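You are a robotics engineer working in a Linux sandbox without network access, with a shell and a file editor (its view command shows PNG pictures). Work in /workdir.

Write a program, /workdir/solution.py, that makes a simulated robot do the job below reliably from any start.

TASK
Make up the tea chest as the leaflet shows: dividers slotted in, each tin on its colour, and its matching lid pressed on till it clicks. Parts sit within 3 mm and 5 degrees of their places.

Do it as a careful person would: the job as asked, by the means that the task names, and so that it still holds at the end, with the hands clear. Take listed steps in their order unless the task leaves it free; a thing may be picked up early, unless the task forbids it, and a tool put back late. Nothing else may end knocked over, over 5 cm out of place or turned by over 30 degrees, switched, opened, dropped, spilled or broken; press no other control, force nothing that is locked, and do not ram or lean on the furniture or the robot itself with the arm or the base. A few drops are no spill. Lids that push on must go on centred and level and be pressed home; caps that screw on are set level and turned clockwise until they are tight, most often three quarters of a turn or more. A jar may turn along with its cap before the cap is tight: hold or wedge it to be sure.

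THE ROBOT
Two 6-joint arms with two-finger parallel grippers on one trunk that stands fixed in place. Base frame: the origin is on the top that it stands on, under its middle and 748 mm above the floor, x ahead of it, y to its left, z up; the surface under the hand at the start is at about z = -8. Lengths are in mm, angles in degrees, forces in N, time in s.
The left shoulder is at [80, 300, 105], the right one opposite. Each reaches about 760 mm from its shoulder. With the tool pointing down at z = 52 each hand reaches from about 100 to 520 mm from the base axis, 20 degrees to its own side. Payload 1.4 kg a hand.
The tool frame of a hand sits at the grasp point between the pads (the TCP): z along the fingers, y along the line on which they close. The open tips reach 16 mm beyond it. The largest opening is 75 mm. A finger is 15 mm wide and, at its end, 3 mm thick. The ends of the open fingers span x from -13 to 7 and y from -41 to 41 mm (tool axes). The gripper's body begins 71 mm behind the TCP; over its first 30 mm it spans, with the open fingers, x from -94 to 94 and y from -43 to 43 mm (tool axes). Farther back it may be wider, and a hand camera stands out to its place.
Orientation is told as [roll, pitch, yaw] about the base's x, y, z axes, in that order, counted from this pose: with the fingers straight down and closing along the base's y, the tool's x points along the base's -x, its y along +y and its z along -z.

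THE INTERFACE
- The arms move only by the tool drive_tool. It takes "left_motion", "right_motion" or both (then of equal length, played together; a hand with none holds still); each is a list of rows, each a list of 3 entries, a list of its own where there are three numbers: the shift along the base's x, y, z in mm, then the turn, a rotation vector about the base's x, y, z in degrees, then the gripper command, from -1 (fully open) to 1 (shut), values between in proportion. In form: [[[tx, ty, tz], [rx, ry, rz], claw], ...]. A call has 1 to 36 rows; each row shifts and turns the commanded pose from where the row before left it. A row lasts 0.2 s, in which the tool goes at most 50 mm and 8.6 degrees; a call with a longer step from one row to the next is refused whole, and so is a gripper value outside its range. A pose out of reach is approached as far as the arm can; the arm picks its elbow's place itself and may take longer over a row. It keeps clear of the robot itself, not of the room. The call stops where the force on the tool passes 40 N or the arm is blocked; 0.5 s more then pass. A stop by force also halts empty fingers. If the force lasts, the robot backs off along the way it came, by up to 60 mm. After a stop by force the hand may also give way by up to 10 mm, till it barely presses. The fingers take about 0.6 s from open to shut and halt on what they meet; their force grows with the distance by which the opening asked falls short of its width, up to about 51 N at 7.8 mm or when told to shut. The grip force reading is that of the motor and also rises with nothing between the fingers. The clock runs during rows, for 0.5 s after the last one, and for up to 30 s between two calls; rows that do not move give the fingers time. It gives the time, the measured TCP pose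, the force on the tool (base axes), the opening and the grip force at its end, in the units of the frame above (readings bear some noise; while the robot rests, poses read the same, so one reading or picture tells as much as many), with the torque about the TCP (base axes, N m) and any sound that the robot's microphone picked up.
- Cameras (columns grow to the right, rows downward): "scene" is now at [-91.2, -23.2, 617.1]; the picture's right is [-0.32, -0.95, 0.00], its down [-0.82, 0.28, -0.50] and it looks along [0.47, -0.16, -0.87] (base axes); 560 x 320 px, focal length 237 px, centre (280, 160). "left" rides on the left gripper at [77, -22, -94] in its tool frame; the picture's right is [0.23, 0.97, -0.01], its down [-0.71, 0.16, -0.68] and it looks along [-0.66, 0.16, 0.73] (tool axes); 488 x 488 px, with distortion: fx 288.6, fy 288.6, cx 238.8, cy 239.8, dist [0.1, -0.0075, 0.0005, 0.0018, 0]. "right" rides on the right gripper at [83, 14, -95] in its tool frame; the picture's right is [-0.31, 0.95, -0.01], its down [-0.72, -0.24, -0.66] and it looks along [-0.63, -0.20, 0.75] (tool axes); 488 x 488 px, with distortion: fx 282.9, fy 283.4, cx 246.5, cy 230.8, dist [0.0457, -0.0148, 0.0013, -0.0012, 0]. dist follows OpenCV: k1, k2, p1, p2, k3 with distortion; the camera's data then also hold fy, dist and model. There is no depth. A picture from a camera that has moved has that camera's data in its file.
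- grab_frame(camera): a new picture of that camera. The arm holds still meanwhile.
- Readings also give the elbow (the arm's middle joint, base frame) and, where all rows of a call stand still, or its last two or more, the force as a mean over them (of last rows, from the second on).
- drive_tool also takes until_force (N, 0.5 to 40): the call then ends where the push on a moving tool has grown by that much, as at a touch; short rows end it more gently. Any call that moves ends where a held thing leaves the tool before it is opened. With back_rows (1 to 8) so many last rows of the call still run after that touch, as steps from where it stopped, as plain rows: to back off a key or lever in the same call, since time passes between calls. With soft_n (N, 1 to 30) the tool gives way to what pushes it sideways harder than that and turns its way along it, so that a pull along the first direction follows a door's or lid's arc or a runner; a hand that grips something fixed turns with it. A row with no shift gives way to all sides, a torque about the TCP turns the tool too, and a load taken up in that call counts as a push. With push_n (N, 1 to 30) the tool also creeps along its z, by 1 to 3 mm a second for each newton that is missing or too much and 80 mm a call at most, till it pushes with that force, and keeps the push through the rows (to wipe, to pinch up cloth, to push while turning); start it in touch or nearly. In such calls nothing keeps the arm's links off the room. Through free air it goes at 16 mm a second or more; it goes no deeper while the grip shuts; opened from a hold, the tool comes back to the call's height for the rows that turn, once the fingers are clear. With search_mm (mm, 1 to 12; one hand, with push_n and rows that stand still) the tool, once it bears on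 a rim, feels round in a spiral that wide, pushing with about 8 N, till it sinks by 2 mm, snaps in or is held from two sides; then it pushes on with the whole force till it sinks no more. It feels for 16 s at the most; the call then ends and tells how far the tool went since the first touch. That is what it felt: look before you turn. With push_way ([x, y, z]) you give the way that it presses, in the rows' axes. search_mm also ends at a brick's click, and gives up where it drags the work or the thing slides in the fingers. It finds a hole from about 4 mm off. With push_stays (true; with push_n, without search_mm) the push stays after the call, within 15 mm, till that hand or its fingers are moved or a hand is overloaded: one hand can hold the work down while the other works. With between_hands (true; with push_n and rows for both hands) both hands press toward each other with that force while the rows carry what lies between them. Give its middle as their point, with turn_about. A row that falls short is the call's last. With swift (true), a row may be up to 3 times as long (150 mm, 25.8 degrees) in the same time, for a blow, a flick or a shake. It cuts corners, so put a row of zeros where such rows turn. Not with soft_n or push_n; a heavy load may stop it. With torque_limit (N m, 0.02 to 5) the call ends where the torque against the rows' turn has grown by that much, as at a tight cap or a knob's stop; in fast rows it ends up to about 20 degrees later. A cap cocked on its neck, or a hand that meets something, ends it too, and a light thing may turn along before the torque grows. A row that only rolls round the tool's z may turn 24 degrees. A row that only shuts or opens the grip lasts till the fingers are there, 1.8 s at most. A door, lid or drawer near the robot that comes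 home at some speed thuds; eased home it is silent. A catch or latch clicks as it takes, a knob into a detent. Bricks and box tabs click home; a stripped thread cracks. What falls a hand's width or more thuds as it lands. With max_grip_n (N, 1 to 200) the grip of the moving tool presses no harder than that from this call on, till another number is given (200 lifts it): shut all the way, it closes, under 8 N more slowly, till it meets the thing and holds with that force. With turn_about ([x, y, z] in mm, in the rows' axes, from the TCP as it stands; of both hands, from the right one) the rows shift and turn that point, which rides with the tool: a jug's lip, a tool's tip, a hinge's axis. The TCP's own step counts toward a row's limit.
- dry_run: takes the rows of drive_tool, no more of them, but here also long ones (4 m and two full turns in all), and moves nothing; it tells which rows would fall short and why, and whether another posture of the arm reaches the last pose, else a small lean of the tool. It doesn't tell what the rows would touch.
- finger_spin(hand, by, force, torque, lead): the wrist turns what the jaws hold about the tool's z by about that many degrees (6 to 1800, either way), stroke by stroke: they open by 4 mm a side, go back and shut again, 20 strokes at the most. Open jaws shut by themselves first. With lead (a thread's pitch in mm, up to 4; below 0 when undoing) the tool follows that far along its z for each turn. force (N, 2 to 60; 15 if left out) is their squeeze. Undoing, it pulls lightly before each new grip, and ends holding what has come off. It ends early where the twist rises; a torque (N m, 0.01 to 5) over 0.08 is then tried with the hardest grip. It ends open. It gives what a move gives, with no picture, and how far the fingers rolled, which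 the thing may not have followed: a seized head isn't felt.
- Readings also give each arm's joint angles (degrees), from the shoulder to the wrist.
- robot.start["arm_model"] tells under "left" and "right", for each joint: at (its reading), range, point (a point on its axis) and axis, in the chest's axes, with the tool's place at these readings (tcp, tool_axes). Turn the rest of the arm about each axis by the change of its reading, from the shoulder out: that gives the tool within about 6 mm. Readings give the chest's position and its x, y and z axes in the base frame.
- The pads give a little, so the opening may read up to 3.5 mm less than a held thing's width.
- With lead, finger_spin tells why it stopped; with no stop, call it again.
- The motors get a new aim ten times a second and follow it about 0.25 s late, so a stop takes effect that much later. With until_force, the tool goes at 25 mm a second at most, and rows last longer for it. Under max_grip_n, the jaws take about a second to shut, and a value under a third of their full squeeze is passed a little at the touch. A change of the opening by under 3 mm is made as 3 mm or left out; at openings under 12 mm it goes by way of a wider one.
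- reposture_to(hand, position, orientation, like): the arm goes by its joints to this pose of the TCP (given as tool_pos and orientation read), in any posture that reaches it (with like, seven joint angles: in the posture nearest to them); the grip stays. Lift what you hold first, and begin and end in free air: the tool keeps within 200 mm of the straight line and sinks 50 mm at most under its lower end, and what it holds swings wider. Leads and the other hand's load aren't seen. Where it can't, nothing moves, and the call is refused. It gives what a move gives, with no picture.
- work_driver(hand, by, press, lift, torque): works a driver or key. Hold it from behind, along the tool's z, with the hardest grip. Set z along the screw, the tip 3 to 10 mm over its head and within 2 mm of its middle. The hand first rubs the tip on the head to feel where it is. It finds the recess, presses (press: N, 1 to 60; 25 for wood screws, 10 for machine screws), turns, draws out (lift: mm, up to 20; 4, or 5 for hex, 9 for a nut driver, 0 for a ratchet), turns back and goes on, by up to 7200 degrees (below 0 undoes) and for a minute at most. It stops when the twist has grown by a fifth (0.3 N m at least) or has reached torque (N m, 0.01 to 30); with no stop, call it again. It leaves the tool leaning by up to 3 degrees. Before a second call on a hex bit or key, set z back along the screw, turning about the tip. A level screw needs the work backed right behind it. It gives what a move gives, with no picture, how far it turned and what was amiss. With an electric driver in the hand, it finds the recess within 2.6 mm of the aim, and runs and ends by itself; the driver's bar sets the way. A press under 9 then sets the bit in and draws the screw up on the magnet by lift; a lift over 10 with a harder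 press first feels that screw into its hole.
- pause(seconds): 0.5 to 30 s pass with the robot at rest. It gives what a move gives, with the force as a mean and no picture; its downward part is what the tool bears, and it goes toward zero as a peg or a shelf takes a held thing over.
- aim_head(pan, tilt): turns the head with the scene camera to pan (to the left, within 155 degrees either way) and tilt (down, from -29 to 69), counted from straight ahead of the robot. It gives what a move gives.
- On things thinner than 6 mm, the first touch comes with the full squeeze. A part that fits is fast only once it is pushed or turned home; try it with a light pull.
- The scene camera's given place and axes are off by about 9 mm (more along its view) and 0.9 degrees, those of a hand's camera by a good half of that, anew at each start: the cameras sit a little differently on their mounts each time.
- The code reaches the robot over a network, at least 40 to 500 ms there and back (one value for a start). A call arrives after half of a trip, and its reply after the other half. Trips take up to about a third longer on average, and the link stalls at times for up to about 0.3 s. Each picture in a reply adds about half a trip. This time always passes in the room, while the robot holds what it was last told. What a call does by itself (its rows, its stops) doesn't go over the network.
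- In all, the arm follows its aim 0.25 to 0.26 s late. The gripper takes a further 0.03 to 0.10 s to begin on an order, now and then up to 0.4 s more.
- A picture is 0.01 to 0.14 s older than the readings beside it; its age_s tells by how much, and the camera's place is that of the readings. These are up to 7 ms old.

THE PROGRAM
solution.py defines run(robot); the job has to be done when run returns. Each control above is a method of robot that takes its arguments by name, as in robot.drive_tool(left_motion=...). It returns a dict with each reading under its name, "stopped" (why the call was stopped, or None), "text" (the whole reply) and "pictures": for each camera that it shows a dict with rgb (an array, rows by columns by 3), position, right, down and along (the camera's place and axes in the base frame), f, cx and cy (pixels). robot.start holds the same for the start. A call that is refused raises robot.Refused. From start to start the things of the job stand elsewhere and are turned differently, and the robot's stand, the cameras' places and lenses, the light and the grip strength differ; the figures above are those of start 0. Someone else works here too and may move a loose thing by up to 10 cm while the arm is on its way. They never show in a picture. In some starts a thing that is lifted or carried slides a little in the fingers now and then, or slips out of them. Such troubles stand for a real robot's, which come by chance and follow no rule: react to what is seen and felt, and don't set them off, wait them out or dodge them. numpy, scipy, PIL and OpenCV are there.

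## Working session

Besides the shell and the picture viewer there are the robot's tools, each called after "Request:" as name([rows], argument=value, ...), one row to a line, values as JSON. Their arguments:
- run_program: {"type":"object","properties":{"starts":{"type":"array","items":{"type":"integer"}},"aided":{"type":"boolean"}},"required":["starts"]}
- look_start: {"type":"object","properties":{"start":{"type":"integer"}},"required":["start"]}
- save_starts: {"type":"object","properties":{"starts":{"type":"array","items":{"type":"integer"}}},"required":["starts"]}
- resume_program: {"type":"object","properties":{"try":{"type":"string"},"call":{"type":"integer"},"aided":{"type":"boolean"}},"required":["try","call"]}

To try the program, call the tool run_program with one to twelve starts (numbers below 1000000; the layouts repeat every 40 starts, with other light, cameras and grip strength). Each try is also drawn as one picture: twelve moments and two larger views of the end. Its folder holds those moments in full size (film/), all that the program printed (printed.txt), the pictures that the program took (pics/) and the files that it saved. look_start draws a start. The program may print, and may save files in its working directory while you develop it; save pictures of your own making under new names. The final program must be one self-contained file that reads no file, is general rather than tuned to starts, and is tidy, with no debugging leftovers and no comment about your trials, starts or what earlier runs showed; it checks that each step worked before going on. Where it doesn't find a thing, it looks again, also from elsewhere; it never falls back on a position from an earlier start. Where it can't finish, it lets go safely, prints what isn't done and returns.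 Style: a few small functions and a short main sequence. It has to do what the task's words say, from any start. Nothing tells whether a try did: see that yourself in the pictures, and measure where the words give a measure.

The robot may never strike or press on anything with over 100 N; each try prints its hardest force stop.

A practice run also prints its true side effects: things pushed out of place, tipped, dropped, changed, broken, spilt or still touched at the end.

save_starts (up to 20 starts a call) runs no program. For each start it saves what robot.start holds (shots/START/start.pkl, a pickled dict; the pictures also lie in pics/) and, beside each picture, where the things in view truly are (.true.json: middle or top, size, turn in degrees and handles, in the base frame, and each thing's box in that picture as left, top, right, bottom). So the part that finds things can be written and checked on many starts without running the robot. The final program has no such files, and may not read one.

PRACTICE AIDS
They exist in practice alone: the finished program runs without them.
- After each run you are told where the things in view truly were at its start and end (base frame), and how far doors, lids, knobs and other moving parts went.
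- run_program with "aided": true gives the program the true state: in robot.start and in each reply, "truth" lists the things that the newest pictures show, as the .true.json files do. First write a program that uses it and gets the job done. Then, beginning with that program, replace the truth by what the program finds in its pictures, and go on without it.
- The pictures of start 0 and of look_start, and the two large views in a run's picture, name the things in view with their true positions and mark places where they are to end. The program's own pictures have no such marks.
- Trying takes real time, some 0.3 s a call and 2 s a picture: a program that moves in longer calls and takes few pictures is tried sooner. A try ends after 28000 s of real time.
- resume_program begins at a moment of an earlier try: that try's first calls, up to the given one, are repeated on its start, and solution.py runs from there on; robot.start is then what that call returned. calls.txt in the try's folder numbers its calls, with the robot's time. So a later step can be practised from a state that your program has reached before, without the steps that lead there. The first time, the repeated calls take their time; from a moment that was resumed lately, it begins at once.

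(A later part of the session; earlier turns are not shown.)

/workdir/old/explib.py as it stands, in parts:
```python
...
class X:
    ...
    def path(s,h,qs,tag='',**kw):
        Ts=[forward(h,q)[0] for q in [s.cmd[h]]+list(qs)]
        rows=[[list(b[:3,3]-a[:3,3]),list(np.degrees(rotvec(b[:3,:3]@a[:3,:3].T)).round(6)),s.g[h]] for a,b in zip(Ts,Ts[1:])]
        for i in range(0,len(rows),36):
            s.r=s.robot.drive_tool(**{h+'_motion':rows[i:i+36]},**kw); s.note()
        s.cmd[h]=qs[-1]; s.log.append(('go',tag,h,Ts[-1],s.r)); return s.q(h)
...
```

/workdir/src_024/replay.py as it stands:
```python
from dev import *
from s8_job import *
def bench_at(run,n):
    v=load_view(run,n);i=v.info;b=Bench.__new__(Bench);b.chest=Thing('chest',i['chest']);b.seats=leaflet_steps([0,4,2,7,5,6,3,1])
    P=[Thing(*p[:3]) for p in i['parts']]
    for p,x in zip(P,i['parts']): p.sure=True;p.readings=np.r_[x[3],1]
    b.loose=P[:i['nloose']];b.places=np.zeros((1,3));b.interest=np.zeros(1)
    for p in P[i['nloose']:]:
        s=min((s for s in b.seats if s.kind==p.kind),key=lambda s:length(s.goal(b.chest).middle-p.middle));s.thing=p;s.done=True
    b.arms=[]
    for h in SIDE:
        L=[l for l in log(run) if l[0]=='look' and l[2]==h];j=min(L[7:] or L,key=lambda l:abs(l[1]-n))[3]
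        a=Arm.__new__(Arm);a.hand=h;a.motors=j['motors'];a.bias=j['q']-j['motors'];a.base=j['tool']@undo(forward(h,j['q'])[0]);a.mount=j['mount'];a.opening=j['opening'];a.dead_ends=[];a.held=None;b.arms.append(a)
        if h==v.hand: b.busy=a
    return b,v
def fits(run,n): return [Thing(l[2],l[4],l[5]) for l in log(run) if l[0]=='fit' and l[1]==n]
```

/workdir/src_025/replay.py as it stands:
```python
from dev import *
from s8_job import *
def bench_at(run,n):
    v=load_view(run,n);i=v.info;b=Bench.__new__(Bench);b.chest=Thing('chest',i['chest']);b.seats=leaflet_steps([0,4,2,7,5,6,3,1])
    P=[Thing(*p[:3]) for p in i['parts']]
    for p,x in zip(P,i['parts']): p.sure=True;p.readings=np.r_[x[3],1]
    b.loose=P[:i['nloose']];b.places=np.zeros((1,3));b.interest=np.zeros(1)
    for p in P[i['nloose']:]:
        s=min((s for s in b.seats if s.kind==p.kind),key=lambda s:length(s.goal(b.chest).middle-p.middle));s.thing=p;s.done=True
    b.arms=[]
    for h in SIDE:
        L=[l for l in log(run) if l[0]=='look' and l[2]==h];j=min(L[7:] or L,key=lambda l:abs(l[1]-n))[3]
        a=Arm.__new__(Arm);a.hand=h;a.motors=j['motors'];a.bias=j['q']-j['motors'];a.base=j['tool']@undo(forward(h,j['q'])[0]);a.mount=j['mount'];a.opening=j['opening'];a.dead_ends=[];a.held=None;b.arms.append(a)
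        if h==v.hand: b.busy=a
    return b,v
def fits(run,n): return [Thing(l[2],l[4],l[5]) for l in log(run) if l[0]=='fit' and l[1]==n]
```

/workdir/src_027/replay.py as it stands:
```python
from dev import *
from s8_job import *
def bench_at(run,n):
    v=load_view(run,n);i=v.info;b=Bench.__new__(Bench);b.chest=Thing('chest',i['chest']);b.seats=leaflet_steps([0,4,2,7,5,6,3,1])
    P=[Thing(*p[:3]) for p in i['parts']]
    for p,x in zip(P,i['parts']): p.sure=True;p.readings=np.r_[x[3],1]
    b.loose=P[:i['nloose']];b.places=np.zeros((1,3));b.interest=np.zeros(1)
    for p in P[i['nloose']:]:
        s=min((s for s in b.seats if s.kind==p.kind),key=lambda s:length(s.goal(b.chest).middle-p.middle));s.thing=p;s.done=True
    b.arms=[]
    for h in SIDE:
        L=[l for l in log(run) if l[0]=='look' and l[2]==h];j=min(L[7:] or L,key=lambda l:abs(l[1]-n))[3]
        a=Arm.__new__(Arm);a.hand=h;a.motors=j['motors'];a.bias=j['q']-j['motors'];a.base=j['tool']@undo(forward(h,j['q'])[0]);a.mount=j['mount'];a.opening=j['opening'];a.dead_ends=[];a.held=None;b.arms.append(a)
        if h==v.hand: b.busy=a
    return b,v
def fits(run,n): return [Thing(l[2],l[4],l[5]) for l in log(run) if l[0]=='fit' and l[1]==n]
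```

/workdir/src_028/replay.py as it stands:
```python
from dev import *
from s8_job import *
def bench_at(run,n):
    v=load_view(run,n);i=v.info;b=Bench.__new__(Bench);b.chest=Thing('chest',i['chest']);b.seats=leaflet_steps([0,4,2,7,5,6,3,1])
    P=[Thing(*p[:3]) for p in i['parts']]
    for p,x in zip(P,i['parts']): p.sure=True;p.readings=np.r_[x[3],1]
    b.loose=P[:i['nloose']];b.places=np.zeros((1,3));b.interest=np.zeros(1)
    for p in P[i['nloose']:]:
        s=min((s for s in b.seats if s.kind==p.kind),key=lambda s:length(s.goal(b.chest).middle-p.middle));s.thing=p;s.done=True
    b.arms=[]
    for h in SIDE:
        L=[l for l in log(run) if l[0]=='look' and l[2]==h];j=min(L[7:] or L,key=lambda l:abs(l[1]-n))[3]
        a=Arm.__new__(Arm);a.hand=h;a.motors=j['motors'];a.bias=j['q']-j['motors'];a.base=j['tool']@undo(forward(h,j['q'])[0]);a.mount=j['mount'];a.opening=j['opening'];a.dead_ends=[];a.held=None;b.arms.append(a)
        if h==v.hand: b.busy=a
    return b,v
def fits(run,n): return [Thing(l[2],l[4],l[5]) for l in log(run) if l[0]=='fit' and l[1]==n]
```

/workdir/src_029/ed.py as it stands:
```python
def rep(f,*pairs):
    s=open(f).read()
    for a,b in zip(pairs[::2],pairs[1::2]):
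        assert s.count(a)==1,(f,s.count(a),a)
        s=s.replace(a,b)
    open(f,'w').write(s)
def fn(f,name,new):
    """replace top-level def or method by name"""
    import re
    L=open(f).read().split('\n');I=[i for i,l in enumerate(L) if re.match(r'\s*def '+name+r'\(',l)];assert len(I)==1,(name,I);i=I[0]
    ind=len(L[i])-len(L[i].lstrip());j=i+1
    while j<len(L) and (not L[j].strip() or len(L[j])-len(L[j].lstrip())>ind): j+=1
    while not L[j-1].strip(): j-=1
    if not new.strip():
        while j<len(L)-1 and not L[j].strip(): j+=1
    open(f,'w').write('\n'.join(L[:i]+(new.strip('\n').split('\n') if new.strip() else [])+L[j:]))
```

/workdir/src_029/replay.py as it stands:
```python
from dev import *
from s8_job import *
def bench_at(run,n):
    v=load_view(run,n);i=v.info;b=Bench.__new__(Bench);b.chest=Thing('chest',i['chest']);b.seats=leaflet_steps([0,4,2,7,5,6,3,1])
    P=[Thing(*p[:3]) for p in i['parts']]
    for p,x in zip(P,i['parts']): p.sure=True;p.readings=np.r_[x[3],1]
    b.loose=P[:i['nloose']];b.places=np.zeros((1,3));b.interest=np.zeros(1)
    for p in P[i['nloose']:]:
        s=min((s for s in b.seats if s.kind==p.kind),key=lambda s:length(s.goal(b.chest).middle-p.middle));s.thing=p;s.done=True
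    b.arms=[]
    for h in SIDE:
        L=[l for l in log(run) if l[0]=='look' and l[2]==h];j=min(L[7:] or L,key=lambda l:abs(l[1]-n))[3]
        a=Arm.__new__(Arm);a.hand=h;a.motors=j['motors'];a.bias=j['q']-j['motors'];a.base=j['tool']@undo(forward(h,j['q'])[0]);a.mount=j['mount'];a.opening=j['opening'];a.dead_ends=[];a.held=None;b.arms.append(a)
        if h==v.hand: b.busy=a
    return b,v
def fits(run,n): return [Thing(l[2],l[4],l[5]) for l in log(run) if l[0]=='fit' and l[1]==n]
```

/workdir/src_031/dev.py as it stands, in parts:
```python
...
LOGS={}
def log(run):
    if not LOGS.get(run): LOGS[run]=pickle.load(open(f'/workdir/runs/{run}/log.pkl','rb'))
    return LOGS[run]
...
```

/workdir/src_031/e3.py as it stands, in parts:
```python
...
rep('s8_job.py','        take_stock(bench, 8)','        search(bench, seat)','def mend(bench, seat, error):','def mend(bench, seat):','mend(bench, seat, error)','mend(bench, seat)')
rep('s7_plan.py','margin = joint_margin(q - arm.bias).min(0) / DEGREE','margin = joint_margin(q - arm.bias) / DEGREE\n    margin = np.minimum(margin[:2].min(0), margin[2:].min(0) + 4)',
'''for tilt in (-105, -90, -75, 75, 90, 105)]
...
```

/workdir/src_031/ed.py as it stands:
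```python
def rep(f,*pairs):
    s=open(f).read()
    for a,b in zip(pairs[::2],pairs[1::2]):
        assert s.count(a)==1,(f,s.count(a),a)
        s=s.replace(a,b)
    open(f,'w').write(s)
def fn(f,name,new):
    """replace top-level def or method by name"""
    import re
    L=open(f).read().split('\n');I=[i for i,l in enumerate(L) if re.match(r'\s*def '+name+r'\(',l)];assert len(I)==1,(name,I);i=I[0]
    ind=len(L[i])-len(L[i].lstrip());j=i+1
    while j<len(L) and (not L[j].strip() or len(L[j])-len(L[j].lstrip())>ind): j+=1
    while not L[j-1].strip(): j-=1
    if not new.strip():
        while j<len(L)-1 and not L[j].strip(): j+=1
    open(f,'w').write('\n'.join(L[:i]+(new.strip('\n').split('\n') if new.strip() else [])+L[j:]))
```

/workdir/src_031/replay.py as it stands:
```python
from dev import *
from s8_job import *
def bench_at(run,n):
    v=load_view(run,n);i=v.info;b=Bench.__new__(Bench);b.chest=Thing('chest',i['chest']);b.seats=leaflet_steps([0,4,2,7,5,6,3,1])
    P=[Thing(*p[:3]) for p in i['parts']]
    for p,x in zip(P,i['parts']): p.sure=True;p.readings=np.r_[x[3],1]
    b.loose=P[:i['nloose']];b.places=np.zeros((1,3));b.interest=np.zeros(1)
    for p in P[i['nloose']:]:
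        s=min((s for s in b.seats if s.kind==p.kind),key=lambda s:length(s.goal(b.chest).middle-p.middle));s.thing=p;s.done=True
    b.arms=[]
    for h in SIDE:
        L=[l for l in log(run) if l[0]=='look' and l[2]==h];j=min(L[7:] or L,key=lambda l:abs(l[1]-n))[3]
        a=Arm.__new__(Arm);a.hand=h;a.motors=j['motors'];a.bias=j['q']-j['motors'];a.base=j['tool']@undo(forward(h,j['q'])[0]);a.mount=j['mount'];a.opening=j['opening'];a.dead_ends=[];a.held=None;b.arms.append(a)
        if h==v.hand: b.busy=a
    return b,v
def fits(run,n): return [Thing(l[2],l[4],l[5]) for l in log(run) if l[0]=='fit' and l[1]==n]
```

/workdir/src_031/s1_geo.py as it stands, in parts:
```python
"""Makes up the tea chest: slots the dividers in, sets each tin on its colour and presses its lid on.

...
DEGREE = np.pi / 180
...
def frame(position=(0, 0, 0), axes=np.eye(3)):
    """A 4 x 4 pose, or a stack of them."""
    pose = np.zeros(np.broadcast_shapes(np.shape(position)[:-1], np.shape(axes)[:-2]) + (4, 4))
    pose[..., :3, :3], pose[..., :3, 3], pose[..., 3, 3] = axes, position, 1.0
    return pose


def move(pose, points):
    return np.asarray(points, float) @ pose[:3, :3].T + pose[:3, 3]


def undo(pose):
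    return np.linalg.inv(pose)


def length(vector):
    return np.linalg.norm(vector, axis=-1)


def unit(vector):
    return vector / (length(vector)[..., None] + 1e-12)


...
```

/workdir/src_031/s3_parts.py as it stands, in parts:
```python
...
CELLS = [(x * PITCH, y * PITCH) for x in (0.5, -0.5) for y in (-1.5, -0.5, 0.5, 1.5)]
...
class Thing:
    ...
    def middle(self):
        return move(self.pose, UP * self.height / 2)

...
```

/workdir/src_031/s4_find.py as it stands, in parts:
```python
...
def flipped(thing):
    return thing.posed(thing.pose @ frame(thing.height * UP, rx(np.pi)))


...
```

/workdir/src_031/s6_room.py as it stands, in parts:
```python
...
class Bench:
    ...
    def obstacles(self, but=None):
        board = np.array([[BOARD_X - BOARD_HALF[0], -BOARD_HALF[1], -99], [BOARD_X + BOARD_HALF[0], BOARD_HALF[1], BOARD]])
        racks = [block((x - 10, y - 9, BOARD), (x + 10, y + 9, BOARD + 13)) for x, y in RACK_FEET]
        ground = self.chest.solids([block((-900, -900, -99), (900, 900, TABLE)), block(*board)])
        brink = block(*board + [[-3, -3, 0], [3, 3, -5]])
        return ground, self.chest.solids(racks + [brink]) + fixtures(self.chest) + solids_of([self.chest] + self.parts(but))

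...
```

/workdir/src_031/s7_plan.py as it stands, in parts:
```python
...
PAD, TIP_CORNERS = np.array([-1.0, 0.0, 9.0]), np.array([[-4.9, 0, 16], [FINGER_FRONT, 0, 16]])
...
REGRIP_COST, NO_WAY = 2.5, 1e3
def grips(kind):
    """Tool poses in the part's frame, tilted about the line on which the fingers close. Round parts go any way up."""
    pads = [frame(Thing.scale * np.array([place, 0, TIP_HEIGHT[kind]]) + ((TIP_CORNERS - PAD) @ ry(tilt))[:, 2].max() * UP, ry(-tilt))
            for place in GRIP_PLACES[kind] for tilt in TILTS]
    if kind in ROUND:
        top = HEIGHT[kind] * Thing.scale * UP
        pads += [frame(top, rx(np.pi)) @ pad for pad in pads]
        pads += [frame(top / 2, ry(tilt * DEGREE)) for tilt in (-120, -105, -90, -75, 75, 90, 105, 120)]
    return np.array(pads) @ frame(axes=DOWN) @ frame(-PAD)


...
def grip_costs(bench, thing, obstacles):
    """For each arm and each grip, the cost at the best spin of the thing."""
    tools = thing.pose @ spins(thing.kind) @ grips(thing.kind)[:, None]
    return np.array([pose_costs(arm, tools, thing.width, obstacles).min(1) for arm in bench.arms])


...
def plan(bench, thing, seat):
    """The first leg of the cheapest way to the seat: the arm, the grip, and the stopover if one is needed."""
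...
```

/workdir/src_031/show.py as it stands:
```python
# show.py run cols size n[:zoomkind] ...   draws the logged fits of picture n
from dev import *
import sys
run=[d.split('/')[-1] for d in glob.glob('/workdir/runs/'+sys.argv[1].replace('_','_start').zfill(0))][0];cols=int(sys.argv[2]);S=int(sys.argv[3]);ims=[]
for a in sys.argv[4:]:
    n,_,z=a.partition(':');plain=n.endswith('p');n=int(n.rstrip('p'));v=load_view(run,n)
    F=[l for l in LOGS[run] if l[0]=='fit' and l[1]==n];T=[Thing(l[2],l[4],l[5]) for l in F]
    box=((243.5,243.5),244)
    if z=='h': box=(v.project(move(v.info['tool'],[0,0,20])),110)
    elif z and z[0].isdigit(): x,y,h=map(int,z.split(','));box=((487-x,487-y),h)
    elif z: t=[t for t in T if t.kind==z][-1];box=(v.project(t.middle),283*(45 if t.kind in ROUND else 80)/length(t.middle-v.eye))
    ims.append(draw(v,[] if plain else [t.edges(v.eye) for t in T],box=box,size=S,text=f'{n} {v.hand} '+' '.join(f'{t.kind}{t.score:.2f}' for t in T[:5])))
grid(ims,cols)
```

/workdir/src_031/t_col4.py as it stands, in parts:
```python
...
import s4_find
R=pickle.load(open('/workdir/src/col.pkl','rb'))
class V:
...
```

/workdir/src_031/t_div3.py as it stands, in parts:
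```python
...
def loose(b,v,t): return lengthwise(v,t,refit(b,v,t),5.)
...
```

```bash
cd /workdir/src; export OMP_NUM_THREADS=1; cat > /tmp/t2.py <<'E'
import sys;sys.path.insert(0,'/workdir/src')
from replay import *
CO=['red','blue','yellow','black','purple','white','green','orange']
rows=[]
for d in sorted(glob.glob('/workdir/runs/02[57]_start*')):
    R=d.split('/')[-1];L=log(R);I={l[2]:l for l in L if l[0]=='inspect'};K={l[1]:l for l in L if l[0]=='look'}
    T={t['name']:t for l in L if l[0]=='truth' for t in l[1]};i=[l for l in L if l[0]=='look'][-1][3];X=[]
    for c,cell in zip(CO,CELLS):
        if c+' lid' not in I or (R=='027_start69' and c=='black'): continue
        l=I[c+' lid'];C=frame(T['tea chest']['centre'],i['chest'][:3,:3]);tr=move(undo(C),T[c+' tea tin']['centre'])[:2]-np.r_[cell]*i['scale']
        eye=move(undo(i['chest']),K[l[1]][3]['pose'][:3,3])-np.r_[cell,60]*i['scale'];u=-unit(eye[:2]);e=l[4][:2]-tr
        X.append([*e,e@u,u[0]*e[1]-u[1]*e[0],length(eye[:2])/eye[2],*cell,K[l[1]][2]=='left',l[1]])
    X=np.array(X);rows.append((R,X));print(R[2:].replace('start',''),round(i['scale'],3),X[:,:4].mean(0).round(1),X[:,:4].std(0).round(1),X[:,7].sum());LOGS.clear()
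X=np.vstack([x for _,x in rows]);print(X[:,:5].mean(0),X[:,:5].std(0));pickle.dump(rows,open('/tmp/rows.pkl','wb'))
E
python /tmp/t2.py;  ../tools/ev.sh 031_126 76 175 "PLAN|SETB|STRAYS" | cut -c1-130
```

```text
5_0 1.003 [ 0.  -0.3  0.  -0.4] [0.6 0.4 0.5 0.4] 0.0
5_2 0.978 [-0.1  0.3 -0.1  0.4] [0.3 0.3 0.3 0.3] 4.0
5_25 1.037 [-0.4 -0.  -0.3  0.2] [0.6 0.5 0.7 0.4] 5.0
5_27 1.034 [0.2 0.3 0.1 0.3] [0.4 0.5 0.3 0.6] 0.0
5_3 1.014 [ 0.1 -0.3 -0.1 -0.1] [0.8 0.3 0.6 0.5] 0.0
5_32 1.0 [0.1 0.3 0.  0.4] [0.6 0.2 0.4 0.4] 7.0
5_34 0.984 [ 0.7  0.1  0.5 -0.2] [0.4 0.6 0.4 0.7] 2.0
5_38 1.024 [-0.2  0.7 -0.4  0.6] [0.6 0.4 0.6 0.4] 7.0
5_39 1.023 [ 0.1  0.4 -0.   0.4] [0.4 0.4 0.5 0.3] 5.0
5_5 1.057 [ 0.1 -0.6 -0.2 -0.6] [0.8 0.6 0.7 0.5] 0.0
5_6 1.006 [ 0.1 -0.5  0.  -0.5] [0.5 0.3 0.4 0.5] 3.0
5_9 1.052 [-0.2 -0.7 -0.2 -0.7] [0.3 0.3 0.4 0.3] 0.0
7_41 0.986 [-0.2 -0.3 -0.1 -0.2] [0.6 0.3 0.6 0.4] 6.0
7_44 0.996 [-0.4  0.1 -0.3  0.1] [0.4 0.3 0.3 0.4] 3.0
7_46 1.007 [-0.1  0.2 -0.   0.3] [0.4 0.2 0.4 0.3] 3.0
7_47 0.991 [ 0.3 -0.1  0.3  0. ] [0.7 0.3 0.8 0.3] 8.0
7_48 0.996 [0.4 0.  0.3 0. ] [0.5 0.3 0.4 0.5] 2.0
7_52 1.052 [0.5 0.5 0.4 0.4] [0.5 0.4 0.5 0.6] 5.0
7_54 1.034 [-0.7  0.4 -0.7  0.2] [0.5 0.2 0.5 0.3] 7.0
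7_58 1.017 [0.4 0.3 0.3 0.5] [0.7 0.3 0.6 0.3] 5.0
7_59 1.053 [0.3 0.1 0.3 0. ] [0.6 0.4 0.4 0.5] 8.0
7_69 1.039 [0.4 0.2 0.2 0.3] [0.6 0.4 0.5 0.6] 6.0
7_71 1.002 [0.3 0.1 0.1 0. ] [0.3 0.4 0.3 0.5] 5.0
7_73 1.005 [ 0.4 -0.6 -0.2 -0.4] [0.4 0.3 0.5 0.5] 0.0
[ 0.08  0.02 -0.    0.04  0.84] [0.62 0.52 0.57 0.58 0.21]
[p78] PLAN blue tin blue tin [279 230 35] ln0 s0.79 left tilt 12 x 0
[p80] SETBACK stopped in row 8 (left hand): the held thing left the tool; the commanded pose is now the measured one
[p88] PLAN blue tin blue tin [282 229 34] ln1 s0.84 left tilt 12 x 0
[p97] PLAN yellow tin yellow tin [288 323 35] ln1 s0.85 left tilt 12 x 0
[p104] PLAN black tin black tin [453 385 37] ln1 s0.87 left tilt 6 x 0
[p120] STRAYS purple tin | [-234 319 13] ln1 s0.75 n1 c0.0 | [-231 321 10] ln171 s0.54 n1 c2.3 | [ 24 -25 77] ln89 s0.45 n1 c8.2
[p120] PLAN purple tin purple tin [125 362 26] ln1 s0.75 left tilt -35 x 0
[p122] SETBACK stopped in row 10 (left hand): the held thing left the tool; the commanded pose is now the measured one
[p130] STRAYS purple tin | [-234 314 15] ln16 s0.79 n1 c0.0 | [-233 313 17] ln167 s0.73 n1 c0.8 | [-46 86 55] ln83 s0.55 n1 c8.7
[p130] SETBACK no grip leads to the seat
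[p138] STRAYS purple tin | [-235 314 16] ln16 s0.76 n1 c0.4 | [-234 314 15] ln162 s0.72 n1 c0.6 | [-231 314 22] ln84 s0.53 n1 c7.3
[p138] SETBACK no grip leads to the seat
[p146] STRAYS purple tin | [-234 314 16] ln16 s0.75 n1 c0.7 | [-234 314 14] ln160 s0.72 n1 c1.0 | [-39 -19 58] ln80 s0.50 n1 c7.8
[p146] SETBACK no grip leads to the seat
[p154] STRAYS purple tin | [-234 312 16] ln162 s0.79 n1 c0.0 | [-234 315 15] ln16 s0.61 n1 c0.5 | [-15 -21 75] ln103 s0.50 n1 c6.9
[p154] PLAN purple tin purple tin [126 355 30] ln162 s0.79 left tilt 120 x 0 via purple tin [116 -1 18] ln90 s0.79 1.9s
[p156] SETBACK the fingers did not get down beside it
[p156] PLAN purple tin purple tin [126 356 28] ln163 s0.79 left tilt 120 x 0 via purple tin [116 -1 18] ln90 s0.79 1.9s
[p159] PLAN purple tin purple tin [114 -4 18] ln90 s0.59 right tilt -45 x 0
[p160] SETBACK it is no longer where it was
[p161] PLAN purple tin purple tin [112 0 17] ln91 s0.69 left tilt -45 x 0
[p169] PLAN white tin white tin [349 298 36] ln1 s0.75 left tilt 6 x 0
```

```bash
cd /workdir/src; export OMP_NUM_THREADS=1; cat > /tmp/t.py <<'E'
import sys,time;sys.path.insert(0,'/workdir/src')
from replay import *
R='031_start126';b,v=bench_at(R,155);t=flipped(fits(R,155)[-1]);o=min(b.loose,key=lambda x:length(x.middle-t.middle));a=b.arms[0]
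seat=[s for s in b.seats if s.name=='purple tin'][0]
for pose in (flipped(o).pose,t.pose,frame([0,3,0])@t.pose,frame([-2,3,1])@t.pose):
    o.pose=pose;G=grips('tin');c=grip_costs(b,o,b.obstacles(o))
    print(o.middle.round(),o.pose[:3,2].round(2),[(int(i),round(np.arctan2(G[j][0,2],-G[j][2,2])/DEGREE),round(move(G[j],PAD)[2]),round(c[i,j])) for i,j in zip(*np.nonzero(c<NO_WAY))])
    try: t0=time.time();r=plan(b,o,seat);print('  ',r[0].hand,r[2] and (r[2].middle.round(),r[2].on_side),round(time.time()-t0,1))
    except Setback as e: print('  ',e);b.loose.append(o)
E
python /tmp/t.py; python - <<'E'
from ed import *
rep('s7_plan.py','for tilt in (-120, -105, -90, -75, 75, 90, 105, 120)]','for tilt in (-120, -105, -90, -75, -63, 63, 75, 90, 105, 120)]')
E
python /tmp/t.py; python show.py 031_126 4 320 122 155 156 158
```

```text
[126. 355.  30.] [-0.31 -0.06  0.95] []
   no grip leads to the seat
[125. 356.  29.] [-0.28 -0.01  0.96] []
   no grip leads to the seat
[125. 359.  29.] [-0.28 -0.01  0.96] [(0, -55, 47, 12), (0, -45, 48, 13)]
   left None 0.8
[123. 359.  30.] [-0.28 -0.01  0.96] [(0, -45, 48, 13)]
   left None 0.8
[126. 355.  30.] [-0.31 -0.06  0.95] [(0, -63, 28, 10)]
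   left (array([207., 562.,  18.]), True) 2.0
[125. 356.  29.] [-0.28 -0.01  0.96] [(0, -63, 28, 10)]
   left (array([207., 562.,  18.]), True) 2.0
[125. 359.  29.] [-0.28 -0.01  0.96] [(0, -55, 47, 12), (0, -45, 48, 13), (0, -63, 28, 12)]
   left None 0.9
[123. 359.  30.] [-0.28 -0.01  0.96] [(0, -45, 48, 13), (0, -63, 28, 12)]
   left None 2.0
```

View /workdir/pics/m.png

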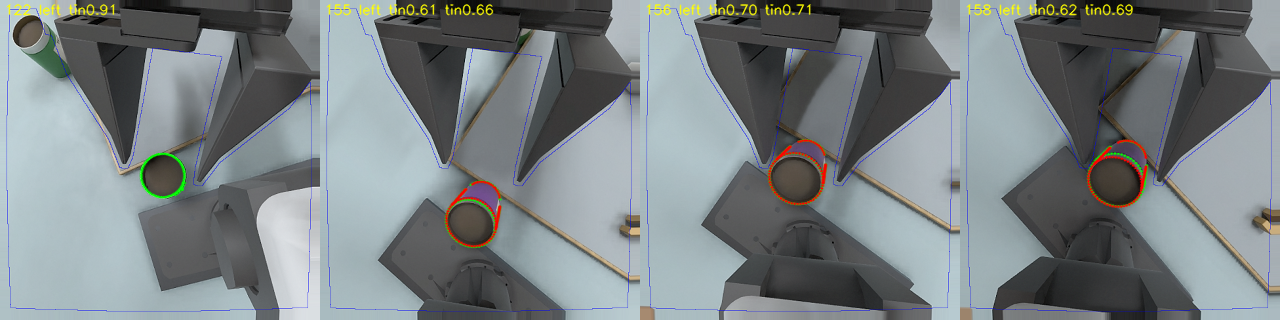

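```bash
cd /workdir/src; export OMP_NUM_THREADS=1; ls; cat ../build.sh; python t_mock.py 2>&1 | tail -20; ../build.sh s[1-9]_*.py; wc ../solution.py; grep -n -i -E "DEV\b|dbg|open\(|pickle|truth|imwrite|start [0-9]|run [0-9]" ../solution.py
```

```text
bound.pkl
col.pkl
dbg.py
dev.py
div.pkl
drop.py
e1.py
e2.py
e3.py
e4.py
e5.py
ed.py
fake.py
far.py
grey.pkl
near.pkl
p_dry.py
p_near.py
plot.py
replay.py
s1_geo.py
s2_vis.py
s3_parts.py
s4_find.py
s5_arm.py
s6_room.py
s7_plan.py
s8_job.py
sb.py
score.py
sends.py
show.py
slips.py
t.py
t2.py
t3.py
t_21.py
t_bundle.py
t_cal.py
t_col.py
t_col2.py
t_col3.py
t_col4.py
t_div.py
t_div2.py
t_div3.py
t_div4.py
t_div5.py
t_dry.py
t_dry2.py
t_dry3.py
t_dry4.py
t_dry5.py
t_dry6.py
t_elbow.py
t_find.py
t_glare.py
t_gp.py
t_grey.py
t_insp.py
t_leaf.py
t_lid.py
t_merge.py
t_mock.py
t_moved.py
t_moved2.py
t_near.py
t_near2.py
t_near3.py
t_plan.py
t_s3.py
t_scan.py
t_search.py
t_stray.py
t_stray2.py
t_tin.py
tin.pkl
tr.py
where.py
x1.py
x2.py
x3.py
#!/bin/bash
# usage: build.sh files...   (in src)
cd /workdir/src; cat "$@" | grep -v '#DEV$' > ../solution.py; python -m py_compile ../solution.py && wc -l ../solution.py
lid put_in it does not sit well in the fingers
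lid start_in ok
lid centre ok
lid leave ok
lid inspect it is not in its seat
short put_in ok
short start_in ok
short centre ok
short leave ok
short inspect ok
tin put_in it does not sit well in the fingers
tin start_in it does not sit well in the fingers
tin centre ok
tin leave ok
tin inspect it is not in its seat
1999 ../solution.py
  1999  12976 102509 ../solution.py
```

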